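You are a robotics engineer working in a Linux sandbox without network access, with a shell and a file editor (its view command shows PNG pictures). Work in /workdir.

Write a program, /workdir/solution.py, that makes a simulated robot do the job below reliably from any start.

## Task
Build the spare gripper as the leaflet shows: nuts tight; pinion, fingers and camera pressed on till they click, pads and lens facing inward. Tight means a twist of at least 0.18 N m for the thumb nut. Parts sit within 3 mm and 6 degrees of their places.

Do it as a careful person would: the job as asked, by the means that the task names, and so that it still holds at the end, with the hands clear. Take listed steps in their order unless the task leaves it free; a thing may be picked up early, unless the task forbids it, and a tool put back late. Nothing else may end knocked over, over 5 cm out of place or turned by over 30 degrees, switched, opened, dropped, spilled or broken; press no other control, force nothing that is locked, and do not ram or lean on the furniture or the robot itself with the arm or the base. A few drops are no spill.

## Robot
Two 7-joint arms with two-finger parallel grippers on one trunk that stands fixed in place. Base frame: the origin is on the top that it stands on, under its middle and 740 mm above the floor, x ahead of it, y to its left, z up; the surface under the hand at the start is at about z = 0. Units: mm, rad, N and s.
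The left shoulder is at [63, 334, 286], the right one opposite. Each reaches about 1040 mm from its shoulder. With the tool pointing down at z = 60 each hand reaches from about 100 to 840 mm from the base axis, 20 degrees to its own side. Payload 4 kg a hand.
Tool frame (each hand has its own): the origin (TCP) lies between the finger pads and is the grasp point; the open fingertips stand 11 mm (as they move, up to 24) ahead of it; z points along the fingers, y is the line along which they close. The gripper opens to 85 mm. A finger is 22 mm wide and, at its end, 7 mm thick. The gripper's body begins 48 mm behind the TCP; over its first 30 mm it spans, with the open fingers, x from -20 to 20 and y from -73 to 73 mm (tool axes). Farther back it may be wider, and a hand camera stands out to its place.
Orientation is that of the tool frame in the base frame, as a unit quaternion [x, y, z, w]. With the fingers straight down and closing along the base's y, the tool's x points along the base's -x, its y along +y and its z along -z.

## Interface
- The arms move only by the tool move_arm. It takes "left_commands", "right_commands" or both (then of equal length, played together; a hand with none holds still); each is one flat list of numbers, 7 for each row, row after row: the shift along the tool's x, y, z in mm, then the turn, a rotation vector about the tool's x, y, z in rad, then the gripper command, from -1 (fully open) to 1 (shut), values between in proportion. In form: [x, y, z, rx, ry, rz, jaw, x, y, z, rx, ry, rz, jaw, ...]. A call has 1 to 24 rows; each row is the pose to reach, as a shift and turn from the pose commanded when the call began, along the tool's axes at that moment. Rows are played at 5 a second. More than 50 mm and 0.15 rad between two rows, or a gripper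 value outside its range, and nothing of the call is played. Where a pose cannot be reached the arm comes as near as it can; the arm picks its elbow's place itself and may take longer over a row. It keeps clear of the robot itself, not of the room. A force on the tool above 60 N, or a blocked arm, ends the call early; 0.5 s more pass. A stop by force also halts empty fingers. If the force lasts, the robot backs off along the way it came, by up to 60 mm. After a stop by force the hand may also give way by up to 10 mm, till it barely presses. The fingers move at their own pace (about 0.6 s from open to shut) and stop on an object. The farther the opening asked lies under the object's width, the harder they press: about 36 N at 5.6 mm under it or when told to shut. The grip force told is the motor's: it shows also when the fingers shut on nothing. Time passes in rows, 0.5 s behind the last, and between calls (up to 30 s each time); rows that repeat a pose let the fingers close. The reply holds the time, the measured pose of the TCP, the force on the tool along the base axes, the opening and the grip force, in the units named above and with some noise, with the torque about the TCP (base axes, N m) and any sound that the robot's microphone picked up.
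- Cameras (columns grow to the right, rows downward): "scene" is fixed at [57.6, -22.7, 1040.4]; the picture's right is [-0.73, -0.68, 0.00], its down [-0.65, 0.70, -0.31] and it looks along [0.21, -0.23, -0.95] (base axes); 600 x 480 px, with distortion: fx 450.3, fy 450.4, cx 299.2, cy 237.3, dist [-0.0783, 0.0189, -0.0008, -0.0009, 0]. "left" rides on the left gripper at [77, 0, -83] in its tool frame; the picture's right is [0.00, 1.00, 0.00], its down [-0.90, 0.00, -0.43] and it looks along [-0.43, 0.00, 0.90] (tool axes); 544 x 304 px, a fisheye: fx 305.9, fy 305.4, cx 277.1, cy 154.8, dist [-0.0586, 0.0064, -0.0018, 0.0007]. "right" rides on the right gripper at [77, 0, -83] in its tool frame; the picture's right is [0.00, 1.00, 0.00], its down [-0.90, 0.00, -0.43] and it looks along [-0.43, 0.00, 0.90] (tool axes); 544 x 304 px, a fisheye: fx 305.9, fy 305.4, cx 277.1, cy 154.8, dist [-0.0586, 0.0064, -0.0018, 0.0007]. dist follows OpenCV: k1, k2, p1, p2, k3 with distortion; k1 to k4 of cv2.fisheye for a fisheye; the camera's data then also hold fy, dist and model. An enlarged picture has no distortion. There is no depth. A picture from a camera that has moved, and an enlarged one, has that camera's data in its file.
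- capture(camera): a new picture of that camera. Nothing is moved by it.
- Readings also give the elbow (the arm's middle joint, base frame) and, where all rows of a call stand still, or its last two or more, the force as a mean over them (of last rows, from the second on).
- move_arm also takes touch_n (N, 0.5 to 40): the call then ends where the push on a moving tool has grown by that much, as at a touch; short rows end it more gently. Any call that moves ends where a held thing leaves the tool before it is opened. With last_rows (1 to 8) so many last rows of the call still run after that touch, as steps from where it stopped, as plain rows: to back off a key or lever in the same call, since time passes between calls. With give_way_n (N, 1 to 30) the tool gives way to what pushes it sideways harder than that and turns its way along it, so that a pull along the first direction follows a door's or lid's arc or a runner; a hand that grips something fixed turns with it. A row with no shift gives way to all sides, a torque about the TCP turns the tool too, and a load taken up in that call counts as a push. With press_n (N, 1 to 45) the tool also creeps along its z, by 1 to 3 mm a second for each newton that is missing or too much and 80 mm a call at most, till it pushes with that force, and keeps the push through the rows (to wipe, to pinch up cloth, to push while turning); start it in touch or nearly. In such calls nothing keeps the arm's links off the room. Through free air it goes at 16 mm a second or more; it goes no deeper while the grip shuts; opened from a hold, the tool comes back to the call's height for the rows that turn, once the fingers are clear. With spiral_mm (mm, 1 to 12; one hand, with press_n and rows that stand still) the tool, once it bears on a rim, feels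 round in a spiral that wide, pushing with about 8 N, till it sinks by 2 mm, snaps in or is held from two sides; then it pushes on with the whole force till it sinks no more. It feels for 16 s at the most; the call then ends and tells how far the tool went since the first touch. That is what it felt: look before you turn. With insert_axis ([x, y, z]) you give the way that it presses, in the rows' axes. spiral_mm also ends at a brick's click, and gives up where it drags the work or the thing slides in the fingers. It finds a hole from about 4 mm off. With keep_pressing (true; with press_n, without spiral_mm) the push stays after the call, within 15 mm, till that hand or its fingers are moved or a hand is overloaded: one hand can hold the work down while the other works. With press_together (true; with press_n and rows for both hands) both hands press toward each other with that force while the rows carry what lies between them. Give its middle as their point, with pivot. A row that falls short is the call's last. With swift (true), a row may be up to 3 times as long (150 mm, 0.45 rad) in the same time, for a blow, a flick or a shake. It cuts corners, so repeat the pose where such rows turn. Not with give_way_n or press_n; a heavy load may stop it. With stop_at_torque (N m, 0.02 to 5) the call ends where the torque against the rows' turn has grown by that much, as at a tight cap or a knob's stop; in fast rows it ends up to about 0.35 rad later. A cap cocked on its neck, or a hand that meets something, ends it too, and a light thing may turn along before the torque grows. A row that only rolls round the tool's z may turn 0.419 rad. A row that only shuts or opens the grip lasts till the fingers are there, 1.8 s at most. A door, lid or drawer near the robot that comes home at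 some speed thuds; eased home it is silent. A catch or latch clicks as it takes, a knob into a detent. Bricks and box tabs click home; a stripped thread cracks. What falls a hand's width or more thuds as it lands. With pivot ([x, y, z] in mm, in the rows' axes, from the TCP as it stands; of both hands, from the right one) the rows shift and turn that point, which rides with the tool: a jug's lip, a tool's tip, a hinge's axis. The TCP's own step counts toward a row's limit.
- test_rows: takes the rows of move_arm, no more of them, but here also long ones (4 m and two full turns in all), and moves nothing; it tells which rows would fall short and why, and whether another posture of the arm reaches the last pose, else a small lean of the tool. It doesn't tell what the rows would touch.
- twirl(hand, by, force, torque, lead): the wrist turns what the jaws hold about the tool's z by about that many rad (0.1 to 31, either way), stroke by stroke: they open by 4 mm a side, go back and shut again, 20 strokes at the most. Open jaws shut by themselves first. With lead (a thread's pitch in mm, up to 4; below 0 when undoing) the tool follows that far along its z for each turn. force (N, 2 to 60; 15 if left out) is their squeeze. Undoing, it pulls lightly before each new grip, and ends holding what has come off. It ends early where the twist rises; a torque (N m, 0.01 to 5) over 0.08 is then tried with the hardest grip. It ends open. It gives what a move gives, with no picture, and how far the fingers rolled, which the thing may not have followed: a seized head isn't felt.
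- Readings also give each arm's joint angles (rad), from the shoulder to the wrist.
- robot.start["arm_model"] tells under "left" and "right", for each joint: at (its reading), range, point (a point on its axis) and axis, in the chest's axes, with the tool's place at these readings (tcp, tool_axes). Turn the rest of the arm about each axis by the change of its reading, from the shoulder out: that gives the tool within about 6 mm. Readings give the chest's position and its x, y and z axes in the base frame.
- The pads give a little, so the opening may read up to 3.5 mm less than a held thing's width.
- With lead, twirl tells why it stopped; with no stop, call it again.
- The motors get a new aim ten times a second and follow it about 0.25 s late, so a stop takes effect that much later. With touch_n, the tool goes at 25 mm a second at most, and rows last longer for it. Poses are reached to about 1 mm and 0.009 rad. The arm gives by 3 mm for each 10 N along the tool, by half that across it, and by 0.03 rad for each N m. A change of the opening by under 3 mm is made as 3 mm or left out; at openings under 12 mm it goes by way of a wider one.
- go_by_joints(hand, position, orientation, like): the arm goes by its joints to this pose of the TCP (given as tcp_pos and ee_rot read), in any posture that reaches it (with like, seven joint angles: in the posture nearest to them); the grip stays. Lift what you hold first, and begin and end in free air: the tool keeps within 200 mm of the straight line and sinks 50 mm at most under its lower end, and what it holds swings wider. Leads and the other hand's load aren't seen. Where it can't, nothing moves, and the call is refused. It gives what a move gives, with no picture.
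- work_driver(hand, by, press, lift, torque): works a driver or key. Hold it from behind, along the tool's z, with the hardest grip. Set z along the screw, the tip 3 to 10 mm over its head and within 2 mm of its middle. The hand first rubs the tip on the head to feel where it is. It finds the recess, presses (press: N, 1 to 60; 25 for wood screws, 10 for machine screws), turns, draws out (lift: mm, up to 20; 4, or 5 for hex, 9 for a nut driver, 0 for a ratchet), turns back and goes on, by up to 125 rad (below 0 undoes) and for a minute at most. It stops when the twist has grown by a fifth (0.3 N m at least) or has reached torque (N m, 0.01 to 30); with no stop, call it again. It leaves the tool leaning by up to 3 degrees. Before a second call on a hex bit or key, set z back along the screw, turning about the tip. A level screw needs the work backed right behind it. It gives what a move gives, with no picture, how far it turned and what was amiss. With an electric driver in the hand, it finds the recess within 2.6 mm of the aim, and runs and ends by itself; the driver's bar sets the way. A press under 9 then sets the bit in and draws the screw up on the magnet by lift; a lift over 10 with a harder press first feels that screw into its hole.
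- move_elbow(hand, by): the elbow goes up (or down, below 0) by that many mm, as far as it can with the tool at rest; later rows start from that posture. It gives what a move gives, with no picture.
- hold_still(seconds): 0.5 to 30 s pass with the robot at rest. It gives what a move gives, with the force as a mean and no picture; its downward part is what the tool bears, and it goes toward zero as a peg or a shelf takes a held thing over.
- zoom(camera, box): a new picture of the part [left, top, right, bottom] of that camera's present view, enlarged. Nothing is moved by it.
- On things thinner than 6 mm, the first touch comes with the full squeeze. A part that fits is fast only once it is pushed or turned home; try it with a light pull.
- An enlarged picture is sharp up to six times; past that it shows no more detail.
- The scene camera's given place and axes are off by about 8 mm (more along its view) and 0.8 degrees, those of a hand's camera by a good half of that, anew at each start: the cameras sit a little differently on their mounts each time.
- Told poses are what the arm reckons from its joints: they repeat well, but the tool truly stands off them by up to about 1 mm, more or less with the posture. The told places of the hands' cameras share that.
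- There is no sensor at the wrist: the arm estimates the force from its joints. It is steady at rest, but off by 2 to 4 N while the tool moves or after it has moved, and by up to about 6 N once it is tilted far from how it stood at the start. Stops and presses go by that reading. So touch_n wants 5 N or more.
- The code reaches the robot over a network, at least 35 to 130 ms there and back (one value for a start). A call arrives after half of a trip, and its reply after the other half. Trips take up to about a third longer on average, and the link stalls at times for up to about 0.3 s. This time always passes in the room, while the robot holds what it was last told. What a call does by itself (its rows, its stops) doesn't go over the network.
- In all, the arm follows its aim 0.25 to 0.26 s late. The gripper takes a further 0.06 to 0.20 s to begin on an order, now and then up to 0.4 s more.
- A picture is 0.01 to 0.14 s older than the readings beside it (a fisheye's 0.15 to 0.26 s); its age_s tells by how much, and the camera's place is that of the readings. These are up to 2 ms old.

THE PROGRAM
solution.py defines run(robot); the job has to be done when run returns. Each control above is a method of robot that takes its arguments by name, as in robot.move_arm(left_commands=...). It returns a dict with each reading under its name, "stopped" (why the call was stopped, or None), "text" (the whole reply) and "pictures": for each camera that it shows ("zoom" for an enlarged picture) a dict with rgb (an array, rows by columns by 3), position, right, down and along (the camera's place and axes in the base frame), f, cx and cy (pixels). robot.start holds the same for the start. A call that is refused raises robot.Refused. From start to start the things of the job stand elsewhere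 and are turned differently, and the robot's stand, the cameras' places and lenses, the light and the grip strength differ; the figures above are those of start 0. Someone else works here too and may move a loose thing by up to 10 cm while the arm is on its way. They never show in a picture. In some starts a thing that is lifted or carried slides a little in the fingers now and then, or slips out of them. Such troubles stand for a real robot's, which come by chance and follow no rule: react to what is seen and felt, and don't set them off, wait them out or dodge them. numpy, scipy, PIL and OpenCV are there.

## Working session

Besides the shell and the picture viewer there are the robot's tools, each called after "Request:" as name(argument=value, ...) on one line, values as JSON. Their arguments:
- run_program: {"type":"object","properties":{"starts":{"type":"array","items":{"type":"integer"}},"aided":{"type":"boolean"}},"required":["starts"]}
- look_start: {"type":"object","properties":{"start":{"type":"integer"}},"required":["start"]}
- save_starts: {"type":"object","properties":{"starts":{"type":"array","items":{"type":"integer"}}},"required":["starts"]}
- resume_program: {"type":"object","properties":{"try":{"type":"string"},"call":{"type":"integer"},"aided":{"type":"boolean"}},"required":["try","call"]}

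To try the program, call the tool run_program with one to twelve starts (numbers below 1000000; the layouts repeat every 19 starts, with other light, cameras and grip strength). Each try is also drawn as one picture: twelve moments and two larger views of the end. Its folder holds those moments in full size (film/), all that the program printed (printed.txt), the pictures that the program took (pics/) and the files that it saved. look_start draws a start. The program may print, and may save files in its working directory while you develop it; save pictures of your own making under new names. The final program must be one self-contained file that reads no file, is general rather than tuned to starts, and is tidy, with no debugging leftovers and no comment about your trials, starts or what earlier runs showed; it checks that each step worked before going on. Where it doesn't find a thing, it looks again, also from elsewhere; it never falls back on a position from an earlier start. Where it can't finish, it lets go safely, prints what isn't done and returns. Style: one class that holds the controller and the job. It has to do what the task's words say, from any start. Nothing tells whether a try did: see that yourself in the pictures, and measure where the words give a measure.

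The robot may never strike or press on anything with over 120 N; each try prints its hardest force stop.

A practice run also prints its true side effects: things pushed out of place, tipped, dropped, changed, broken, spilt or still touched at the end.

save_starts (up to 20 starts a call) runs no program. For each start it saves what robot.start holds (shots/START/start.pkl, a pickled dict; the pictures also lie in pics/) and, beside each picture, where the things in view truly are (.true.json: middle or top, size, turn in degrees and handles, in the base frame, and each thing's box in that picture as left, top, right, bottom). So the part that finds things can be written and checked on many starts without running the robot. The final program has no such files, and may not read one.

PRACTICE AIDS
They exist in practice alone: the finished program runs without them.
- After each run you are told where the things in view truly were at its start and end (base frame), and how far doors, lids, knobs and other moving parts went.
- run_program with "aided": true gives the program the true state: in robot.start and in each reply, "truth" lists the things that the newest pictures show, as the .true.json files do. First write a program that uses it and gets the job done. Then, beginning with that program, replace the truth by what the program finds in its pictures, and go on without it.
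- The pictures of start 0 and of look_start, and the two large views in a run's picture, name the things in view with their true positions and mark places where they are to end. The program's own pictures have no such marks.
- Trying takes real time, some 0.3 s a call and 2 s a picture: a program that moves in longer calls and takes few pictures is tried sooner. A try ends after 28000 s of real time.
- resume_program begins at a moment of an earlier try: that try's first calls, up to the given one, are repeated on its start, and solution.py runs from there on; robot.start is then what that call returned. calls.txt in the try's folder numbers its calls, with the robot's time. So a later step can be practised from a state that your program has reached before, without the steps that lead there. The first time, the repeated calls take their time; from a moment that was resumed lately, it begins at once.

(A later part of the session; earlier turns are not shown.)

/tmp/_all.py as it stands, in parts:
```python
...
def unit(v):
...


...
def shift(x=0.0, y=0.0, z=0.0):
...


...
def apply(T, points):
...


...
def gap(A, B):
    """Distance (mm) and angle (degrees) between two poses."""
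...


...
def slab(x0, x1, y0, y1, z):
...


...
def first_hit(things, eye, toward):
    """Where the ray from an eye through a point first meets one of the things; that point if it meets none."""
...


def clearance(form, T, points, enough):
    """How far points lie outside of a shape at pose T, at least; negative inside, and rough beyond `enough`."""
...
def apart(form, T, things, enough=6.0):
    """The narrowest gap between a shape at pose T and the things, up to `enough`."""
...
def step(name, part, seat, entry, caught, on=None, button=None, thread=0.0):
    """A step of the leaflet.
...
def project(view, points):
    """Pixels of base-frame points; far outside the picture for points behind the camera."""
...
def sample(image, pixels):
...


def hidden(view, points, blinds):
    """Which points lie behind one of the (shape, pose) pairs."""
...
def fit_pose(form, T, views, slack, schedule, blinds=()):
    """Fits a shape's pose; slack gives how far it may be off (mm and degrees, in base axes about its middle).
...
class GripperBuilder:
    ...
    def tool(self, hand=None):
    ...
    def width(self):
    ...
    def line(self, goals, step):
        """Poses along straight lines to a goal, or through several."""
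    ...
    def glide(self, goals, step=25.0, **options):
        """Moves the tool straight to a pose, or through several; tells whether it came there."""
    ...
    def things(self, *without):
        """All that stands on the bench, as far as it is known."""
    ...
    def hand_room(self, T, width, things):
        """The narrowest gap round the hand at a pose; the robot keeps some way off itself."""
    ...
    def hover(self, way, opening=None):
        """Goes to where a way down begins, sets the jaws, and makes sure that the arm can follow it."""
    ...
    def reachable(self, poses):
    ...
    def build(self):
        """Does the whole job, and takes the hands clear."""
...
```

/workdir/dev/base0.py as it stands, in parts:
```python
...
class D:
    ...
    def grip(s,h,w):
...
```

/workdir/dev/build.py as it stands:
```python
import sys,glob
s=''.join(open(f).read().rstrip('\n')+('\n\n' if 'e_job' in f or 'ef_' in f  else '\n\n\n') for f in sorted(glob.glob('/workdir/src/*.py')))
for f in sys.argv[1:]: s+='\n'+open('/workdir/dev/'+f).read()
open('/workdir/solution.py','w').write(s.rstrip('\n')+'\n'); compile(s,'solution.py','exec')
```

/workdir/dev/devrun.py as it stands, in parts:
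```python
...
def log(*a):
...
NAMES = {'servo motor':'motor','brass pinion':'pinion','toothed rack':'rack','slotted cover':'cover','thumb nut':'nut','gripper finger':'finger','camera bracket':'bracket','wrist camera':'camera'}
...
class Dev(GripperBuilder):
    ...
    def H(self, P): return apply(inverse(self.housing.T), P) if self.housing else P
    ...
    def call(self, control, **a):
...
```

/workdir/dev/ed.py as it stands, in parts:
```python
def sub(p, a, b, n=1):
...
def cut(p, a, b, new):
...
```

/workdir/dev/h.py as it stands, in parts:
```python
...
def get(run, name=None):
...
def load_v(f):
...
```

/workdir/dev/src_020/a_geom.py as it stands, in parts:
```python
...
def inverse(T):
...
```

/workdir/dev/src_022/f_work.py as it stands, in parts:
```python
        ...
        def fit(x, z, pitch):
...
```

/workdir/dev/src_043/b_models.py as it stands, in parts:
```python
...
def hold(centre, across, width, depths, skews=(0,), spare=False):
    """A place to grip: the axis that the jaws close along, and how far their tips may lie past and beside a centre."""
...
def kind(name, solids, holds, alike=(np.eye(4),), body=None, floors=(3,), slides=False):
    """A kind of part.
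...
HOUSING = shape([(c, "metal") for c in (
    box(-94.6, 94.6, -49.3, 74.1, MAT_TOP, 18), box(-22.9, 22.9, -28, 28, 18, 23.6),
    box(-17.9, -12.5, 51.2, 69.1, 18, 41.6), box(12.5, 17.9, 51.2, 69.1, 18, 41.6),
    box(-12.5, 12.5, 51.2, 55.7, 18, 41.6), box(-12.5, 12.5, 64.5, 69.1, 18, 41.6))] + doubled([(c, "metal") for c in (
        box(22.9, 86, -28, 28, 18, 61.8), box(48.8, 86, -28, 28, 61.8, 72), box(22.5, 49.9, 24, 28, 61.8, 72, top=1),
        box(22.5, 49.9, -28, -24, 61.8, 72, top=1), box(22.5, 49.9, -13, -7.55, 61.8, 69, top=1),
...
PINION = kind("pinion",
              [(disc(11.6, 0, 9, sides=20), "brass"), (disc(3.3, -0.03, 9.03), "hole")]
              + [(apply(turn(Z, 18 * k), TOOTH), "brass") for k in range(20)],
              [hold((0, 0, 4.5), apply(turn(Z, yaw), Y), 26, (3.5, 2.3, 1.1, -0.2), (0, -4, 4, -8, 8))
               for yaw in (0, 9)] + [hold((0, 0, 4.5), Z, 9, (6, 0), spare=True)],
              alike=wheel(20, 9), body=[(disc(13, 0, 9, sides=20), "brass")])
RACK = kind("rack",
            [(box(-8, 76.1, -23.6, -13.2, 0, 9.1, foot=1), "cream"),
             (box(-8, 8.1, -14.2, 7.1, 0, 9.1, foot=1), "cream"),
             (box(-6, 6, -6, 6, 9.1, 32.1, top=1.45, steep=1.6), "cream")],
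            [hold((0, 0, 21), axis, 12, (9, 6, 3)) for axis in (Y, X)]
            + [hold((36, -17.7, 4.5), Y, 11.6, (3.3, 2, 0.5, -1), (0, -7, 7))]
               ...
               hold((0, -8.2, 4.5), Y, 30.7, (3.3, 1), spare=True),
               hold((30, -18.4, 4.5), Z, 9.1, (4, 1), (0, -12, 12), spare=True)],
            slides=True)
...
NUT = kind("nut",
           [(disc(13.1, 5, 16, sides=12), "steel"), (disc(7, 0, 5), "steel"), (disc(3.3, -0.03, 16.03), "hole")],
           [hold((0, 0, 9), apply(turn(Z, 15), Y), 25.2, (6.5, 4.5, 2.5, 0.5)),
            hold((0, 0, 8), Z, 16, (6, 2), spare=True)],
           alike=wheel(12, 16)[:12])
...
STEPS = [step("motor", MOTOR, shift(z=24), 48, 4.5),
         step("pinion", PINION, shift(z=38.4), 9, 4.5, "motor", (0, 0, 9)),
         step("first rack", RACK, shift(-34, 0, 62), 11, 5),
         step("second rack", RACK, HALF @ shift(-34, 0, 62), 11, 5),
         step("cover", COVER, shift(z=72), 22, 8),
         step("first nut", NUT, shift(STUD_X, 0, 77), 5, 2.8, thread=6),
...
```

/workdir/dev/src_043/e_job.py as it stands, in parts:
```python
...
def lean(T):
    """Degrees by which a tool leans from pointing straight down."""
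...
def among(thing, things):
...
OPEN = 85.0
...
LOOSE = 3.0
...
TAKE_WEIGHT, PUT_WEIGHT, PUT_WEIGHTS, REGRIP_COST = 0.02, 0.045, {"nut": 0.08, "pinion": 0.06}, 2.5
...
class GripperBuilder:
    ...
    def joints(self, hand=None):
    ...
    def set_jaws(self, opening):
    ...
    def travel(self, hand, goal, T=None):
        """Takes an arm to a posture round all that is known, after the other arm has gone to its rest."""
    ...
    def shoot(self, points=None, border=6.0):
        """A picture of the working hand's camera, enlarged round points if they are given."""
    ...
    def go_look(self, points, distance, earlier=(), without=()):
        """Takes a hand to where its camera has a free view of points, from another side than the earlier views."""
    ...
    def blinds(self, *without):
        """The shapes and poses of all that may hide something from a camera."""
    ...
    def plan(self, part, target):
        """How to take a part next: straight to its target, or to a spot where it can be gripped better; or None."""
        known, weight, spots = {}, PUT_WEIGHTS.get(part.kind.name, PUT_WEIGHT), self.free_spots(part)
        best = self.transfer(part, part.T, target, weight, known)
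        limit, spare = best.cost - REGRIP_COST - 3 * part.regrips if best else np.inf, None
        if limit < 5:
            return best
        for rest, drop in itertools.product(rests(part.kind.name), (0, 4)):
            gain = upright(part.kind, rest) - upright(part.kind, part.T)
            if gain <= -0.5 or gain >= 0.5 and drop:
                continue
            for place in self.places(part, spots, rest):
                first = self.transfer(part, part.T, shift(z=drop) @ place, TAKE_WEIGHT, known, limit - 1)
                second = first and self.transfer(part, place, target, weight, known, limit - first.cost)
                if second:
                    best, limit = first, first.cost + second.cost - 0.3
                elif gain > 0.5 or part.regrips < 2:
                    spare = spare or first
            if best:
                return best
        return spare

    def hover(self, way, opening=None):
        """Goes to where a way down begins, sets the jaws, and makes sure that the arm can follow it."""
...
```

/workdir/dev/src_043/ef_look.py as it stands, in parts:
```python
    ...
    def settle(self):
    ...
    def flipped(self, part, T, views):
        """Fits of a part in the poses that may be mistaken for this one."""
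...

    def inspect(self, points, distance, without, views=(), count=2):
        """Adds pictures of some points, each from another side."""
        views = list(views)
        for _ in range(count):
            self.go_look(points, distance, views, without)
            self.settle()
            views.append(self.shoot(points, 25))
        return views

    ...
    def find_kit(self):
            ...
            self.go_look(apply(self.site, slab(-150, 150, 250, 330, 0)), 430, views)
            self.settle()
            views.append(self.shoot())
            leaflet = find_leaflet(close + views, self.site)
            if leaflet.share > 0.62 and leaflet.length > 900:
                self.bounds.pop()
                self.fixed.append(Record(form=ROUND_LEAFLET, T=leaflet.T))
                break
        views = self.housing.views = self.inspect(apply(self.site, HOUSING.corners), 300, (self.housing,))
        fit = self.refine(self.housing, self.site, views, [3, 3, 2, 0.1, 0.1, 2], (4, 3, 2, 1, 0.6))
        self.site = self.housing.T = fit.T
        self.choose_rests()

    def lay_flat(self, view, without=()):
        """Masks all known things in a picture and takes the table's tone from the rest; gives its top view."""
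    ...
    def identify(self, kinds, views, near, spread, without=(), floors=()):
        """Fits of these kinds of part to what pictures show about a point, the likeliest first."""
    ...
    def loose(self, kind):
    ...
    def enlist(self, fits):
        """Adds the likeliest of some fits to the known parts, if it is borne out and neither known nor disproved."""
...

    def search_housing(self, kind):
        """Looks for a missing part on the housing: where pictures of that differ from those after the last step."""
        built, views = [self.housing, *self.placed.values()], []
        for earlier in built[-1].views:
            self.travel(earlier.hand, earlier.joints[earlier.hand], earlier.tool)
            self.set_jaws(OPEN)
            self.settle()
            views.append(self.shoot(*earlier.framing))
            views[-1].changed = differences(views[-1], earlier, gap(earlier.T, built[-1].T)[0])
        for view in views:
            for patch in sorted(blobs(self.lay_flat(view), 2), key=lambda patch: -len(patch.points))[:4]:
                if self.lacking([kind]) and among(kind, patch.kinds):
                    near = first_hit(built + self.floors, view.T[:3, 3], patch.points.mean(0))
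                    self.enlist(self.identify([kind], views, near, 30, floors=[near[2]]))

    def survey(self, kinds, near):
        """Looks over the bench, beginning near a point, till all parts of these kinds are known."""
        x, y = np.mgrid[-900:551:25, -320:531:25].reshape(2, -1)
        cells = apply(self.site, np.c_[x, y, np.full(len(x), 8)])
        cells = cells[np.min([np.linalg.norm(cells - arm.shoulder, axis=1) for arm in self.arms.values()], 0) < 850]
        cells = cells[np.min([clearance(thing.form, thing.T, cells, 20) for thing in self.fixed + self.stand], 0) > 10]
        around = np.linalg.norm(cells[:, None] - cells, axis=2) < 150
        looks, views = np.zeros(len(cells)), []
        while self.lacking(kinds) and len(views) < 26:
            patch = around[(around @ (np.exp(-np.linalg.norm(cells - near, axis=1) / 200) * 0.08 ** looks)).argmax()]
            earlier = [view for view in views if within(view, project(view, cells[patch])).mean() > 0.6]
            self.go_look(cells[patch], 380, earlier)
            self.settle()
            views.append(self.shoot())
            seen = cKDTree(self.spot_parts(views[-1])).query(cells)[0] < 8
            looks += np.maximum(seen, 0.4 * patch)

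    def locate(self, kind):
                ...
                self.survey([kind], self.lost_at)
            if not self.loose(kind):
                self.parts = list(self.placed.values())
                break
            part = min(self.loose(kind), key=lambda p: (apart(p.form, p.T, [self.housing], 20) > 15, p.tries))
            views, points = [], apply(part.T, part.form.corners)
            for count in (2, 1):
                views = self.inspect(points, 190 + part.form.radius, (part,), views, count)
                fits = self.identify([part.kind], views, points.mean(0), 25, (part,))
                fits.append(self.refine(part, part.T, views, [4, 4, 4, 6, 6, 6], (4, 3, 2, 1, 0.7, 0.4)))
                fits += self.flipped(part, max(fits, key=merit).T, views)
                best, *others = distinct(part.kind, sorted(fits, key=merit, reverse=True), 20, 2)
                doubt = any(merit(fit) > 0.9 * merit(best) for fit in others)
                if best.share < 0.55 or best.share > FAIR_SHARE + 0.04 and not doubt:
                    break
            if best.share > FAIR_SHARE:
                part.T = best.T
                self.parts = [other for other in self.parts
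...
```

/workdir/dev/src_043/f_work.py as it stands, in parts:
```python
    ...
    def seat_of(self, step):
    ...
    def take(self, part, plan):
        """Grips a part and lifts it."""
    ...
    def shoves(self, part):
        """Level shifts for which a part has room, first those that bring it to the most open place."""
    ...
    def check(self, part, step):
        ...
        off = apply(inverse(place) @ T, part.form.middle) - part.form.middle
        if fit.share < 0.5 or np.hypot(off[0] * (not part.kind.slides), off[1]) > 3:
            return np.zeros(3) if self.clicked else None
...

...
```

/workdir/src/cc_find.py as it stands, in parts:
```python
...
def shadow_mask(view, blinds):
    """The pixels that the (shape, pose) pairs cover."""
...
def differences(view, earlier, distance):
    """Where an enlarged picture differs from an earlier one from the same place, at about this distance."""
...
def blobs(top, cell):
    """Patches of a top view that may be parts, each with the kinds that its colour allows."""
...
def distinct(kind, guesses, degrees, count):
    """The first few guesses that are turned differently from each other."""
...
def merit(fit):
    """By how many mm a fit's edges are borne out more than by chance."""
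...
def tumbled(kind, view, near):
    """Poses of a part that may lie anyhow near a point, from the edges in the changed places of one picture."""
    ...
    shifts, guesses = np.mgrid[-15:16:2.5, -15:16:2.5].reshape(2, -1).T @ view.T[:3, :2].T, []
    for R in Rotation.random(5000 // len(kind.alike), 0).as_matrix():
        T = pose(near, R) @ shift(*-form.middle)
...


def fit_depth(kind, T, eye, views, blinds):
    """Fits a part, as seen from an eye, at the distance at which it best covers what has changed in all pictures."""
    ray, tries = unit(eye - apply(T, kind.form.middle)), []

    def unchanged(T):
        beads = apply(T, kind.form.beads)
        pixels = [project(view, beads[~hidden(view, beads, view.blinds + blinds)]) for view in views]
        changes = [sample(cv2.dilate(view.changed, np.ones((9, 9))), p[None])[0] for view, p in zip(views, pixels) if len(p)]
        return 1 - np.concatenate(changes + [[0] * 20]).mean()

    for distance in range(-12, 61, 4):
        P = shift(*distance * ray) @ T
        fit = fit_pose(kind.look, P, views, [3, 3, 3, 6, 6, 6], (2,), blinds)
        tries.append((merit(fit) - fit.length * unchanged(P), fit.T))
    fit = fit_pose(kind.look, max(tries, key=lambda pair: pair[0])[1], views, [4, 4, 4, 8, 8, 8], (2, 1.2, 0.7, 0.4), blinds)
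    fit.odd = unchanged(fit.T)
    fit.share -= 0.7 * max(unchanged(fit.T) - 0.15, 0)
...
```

```bash
cd /workdir; export OMP_NUM_THREADS=1 OPENBLAS_NUM_THREADS=1; python - <<'E'
exec(open('dev/ed.py').read())
sub('src/cc_find.py','''    for R in Rotation.random(5000 // len(kind.alike), 0).as_matrix():''','''    for R in Rotation.from_quat(np.random.default_rng(0).normal(size=(5000 // len(kind.alike), 4))).as_matrix():''')
cut('src/cc_find.py','def fit_depth',None,'''def fit_depth(kind, T, eye, views, blinds):
    """Fits a part, as seen from an eye, at the distance at which it best covers what has changed in all pictures."""
    changes = [cv2.dilate(view.changed, np.ones((9, 9))) for view in views]

    def weighed(fit):
        beads, shown = apply(fit.T, kind.form.beads), [np.zeros(20)]
        for view, change in zip(views, changes):
            shown.append(sample(change, project(view, beads)[None])[0, ~hidden(view, beads, view.blinds + blinds)])
        fit.share -= 0.7 * max(0.85 - np.concatenate(shown).mean(), 0)
        return Record(**vars(fit), kind=kind)

    ray = unit(eye - apply(T, kind.form.middle))
    rough = max((weighed(fit_pose(kind.look, shift(*distance * ray) @ T, views, [3, 3, 3, 6, 6, 6], (2,), blinds))
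                 for distance in range(-12, 61, 4)), key=merit)
    return weighed(fit_pose(kind.look, rough.T, views, [4, 4, 4, 8, 8, 8], (2, 1.2, 0.7, 0.4), blinds))
''')
cut('src/ef_look.py','    def search_housing','    def survey','''    def look_again(self, earlier, added):
        """Takes a picture of the housing anew, and marks what has changed in it but for the parts added since."""
        self.travel(earlier.hand, earlier.joints[earlier.hand], earlier.tool)
        self.set_jaws(OPEN)
        self.settle()
        view = self.shoot(*earlier.framing)
        view.changed = differences(view, earlier, gap(earlier.T, self.site @ shift(z=45))[0])
        view.changed *= 1 - shadow_mask(view, [(part.form, part.T) for part in added])
        return view

    def search_housing(self, kind):
        """Looks for a missing part on the housing: where pictures of that differ from earlier ones."""
        placed, fits = list(self.placed.values()), []
        views = [self.look_again(earlier, placed) for earlier in self.housing.views]
        views += [self.look_again(earlier, []) for part in placed[-1:] for earlier in part.views]
        for view in views:
            eye, patches = view.T[:3, 3], [patch for patch in blobs(self.lay_flat(view), 2) if among(kind, patch.kinds)]
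            spots = [first_hit([self.housing] + placed + self.floors, eye, patch.points.mean(0))
                     for patch in sorted(patches, key=lambda patch: -len(patch.points))]
            for spot in [spot for spot in spots if clearance(HOUSING, self.site, spot[None], 0)[0] < 25][:2]:
                seeds = self.identify([kind], [view], spot, 30, floors=[spot[2]])
                seeds += tumbled(kind, view, spot + unit(eye - spot) * min(kind.form.radius / 2, 20))
                fits += [self.unsunk(kind, fit_depth(kind, seed.T, eye, views, self.blinds())) for seed in seeds]
        self.enlist(sorted(fits, key=merit, reverse=True))

''')
sub('src/ef_look.py','''    def inspect(self, points''','''    def unsunk(self, kind, fit):
        """A fit, with less trust in it the deeper it puts a part into the bench or into what is built."""
        beads, solid = apply(fit.T, kind.form.beads), [self.housing, *self.placed.values(), *self.floors]
        depth = -min(clearance(thing.form, thing.T, beads, 1).min() for thing in solid)
        return Record(**{**vars(fit), "share": fit.share - 0.05 * max(depth - 2, 0)})

    def inspect(self, points''')
sub('src/ef_look.py','''                best, *others = distinct(part.kind, sorted(fits, key=merit, reverse=True), 20, 2)
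''','''                fits = sorted((self.unsunk(kind, fit) for fit in fits), key=merit, reverse=True)
                best, *others = distinct(kind, fits, 20, 2)
''')
sub('src/ef_look.py',"fits = self.identify([part.kind], views,","fits = self.identify([kind], views,")
sub('src/ef_look.py','''        views = self.housing.views = self.inspect(apply(self.site, HOUSING.corners), 300, (self.housing,))
''','''        views = self.housing.views = []
        for side in (slab(-75, 75, 36, 46, 22), slab(-75, 75, -46, -36, 22)):
            self.go_look(apply(self.site, side + [[0, 0, 75]]), 300, views)
            self.settle()
            views.append(self.shoot(apply(self.site, HOUSING.corners), 25))
''')
sub('src/f_work.py','''        if fit.share < 0.5 or np.hypot(off[0] * (not part.kind.slides), off[1]) > 3:''','''        if fit.share < 0.5 or np.hypot(off[0] * (not part.kind.slides), off[1]) > 3 or off[2] < -LOOSE:''')
sub('src/b_models.py','''               hold((30, -18.4, 4.5), Z''','''               hold((0, 0, 23), X, 12, (3, 0), (-4, 4, -7, 7), spare=True),
               hold((30, -18.4, 4.5), Z''')
sub('src/e_job.py','''limit, spare = best.cost - REGRIP_COST - 3 * part.regrips if best else np.inf, None''','''limit, spares = best.cost - REGRIP_COST - 3 * part.regrips if best else np.inf, []''')
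sub('src/e_job.py','''                elif gain > 0.5 or part.regrips < 2:
                    spare = spare or first
''','''                elif first and (gain > 0.5 or part.regrips < 4):
                    spares.append((first.cost - 10 * gain + self.chance.normal(), first))
''')
sub('src/e_job.py','''        return spare

''','''        return min(spares, key=lambda pair: pair[0])[1] if spares else None

''')
E
cat > /tmp/t23.py <<'E'
exec(open('/workdir/dev/h.py').read())
print=builtins.print
b=get('043_start150','trouble316'); b.phantoms=[]
for n,k in ((82,2),(86,3)):
    V=[load_v('/workdir/runs/043_start150/f%03d_%d_ident.v'%(n,i)) for i in range(k)]
    p=Record(kind=NUT,form=NUT.form,T=V[0].fit); b.parts=[q for q in b.parts if not(q.kind is NUT and gap(q.T,p.T)[0]<40)]
    F=b.identify([NUT],V,apply(p.T,p.form.middle),25); F+=b.flipped(p,F[0].T,V)
    print([('%.2f/%.0f'%(f.share,merit(f)),'%.0f'%merit(b.unsunk(NUT,f)),round(f.T[2,2],1)) for f in F])
b=get('043_start142','noplan324'); p=b.loose(RACK)[0]; t=time.process_time(); pl=b.plan(p,b.seat_of(STEPS[3])); print(pl and (pl.cost,pl.grip.width,lean(pl.take.T),lean(pl.put.T),pl.target[2,:3]),time.process_time()-t)
for run,nm,T in (('043_start152','search114',shift(-32,47,18)),('042_start1',None,None)):
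    b=get(run,nm); b.phantoms=[]; b.failed=[]; b.shunned=[]
    if T is None:
        fs=sorted(glob.glob('/workdir/runs/%s/noplan*.pkl'%run)); b=get(run,os.path.basename(fs[0])[:-4]); p=b.loose(PINION)[0]
    else: p=Record(kind=PINION,form=PINION.form,T=b.housing.T@T,regrips=0,tries=0); b.parts.append(p)
    t=time.process_time(); pl=b.plan(p,b.seat_of(STEPS[1])); print(pl and (pl.cost,pl.grip.width,lean(pl.take.T),lean(pl.put.T)),time.process_time()-t)
    print((inverse(b.housing.T)@p.T).round(2), [(m@b.site[:3,:3]).round()[:2] for m in b.shoves(p)][:12])
E
timeout 570 python /tmp/t23.py
```

```text
[('0.86/99', '48', np.float64(1.0)), ('0.73/89', '89', np.float64(-1.0)), ('0.72/90', '90', np.float64(-1.0)), ('0.72/90', '90', np.float64(-1.0))]
[('0.89/150', '78', np.float64(1.0)), ('0.74/130', '130', np.float64(-1.0)), ('0.74/130', '130', np.float64(-1.0)), ('0.74/130', '130', np.float64(-1.0))]
(np.float64(13.158869834023857), 12, 54.577919001670075, 37.536189552185256, array([-0.,  0.,  1.])) 2.2806604350000006
None 94.475747777
[[  1.   0.   0. -32.]
 [  0.   1.  -0.  47.]
 [  0.   0.   1.  18.]
 [  0.   0.   0.   1.]] [array([-69.,  40.]), array([-77.,  21.]), array([ 0., 80.]), array([-80.,  -0.]), array([-57.,  57.]), array([-48.,  13.]), array([-13.,  48.]), array([-43.,  25.]), array([-25.,  43.]), array([-35.,  35.]), array([ 0., 50.]), array([-50.,  -0.])]
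None 82.452693294
[[-0.27 -0.96  0.    5.89]
 [ 0.91 -0.26  0.34 32.76]
 [-0.32  0.09  0.94 24.01]
 [ 0.    0.    0.    1.  ]] []
```

```bash
cd /workdir; rm -rf dev/claims; mkdir dev/claims; chmod 777 dev/claims; cat > dev/x3.py <<'E'
class Dropper(Dev):
    dropped = (); first = 0
    def insert(self, step, way):
        k = next(i for i, st in enumerate(STEPS) if st is step)
        if k < self.first or self.dropped.count(step.name) >= 3 or len(self.dropped) >= 4: return super().insert(step, way)
        self.dropped += (step.name,); rng = np.random.default_rng(int(self.now['time'] * 10))
        self.hover(way)
        for _ in range(200):
            to = apply(self.housing.T, [rng.uniform(-85, 85), rng.uniform(-40, 65), 0]); here = self.tool()
            T = shift(*(to - here[:3, 3])[:2], rng.uniform(-40, 10)) @ here
            if all(self.hand_room(P, 60, self.things()) > 5 and apart(self.load.part.form, P @ inverse(self.load.grip), self.things()) > 5 for P in self.line(T, 10)) and self.reachable(self.line(T, 25)): break
        else: T = here
        self.glide(T); self.set_jaws(self.width() + 14); self.settle(); self.glide(way.hover); self.set_jaws(0)
        self.call('capture', camera='scene')
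        ts = [t for t in self.now['truth'] if NAMES.get(t['name']) == step.kind.name]
        text = ' '.join(['DROPPED', step.name] + ['%s/%s' % (self.H(t['centre']).round().astype(int), t['tilt']) for t in ts]); builtins.print(text); log(text)
        self.left_tries = 2; self.failed = []
        raise RuntimeError('dropped')
    def do(self, step):
        self.left_tries = getattr(self, 'left_tries', 5) - 1
        if self.left_tries < 0: raise SystemExit
        super().do(step); self.left_tries = 5
        if len(self.dropped) >= 4: builtins.print('all recovered'); raise SystemExit
def main(robot):
    b = Dropper(robot); firsts = [10, 9, 7, 7, 5, 5, 4, 2, 2, 1, 1, 0]
    for k in range(100):
        try: os.mkdir('/workdir/dev/claims/%d' % k); break
        except FileExistsError: pass
        except OSError: k = int(abs(robot.start['left_tcp_pos'][0]) * 10); break
    b.first = firsts[k % 12]
    try: b.build()
    except SystemExit: pass
E
python dev/build.py devrun.py x3.py
```

```text
(no output)
```

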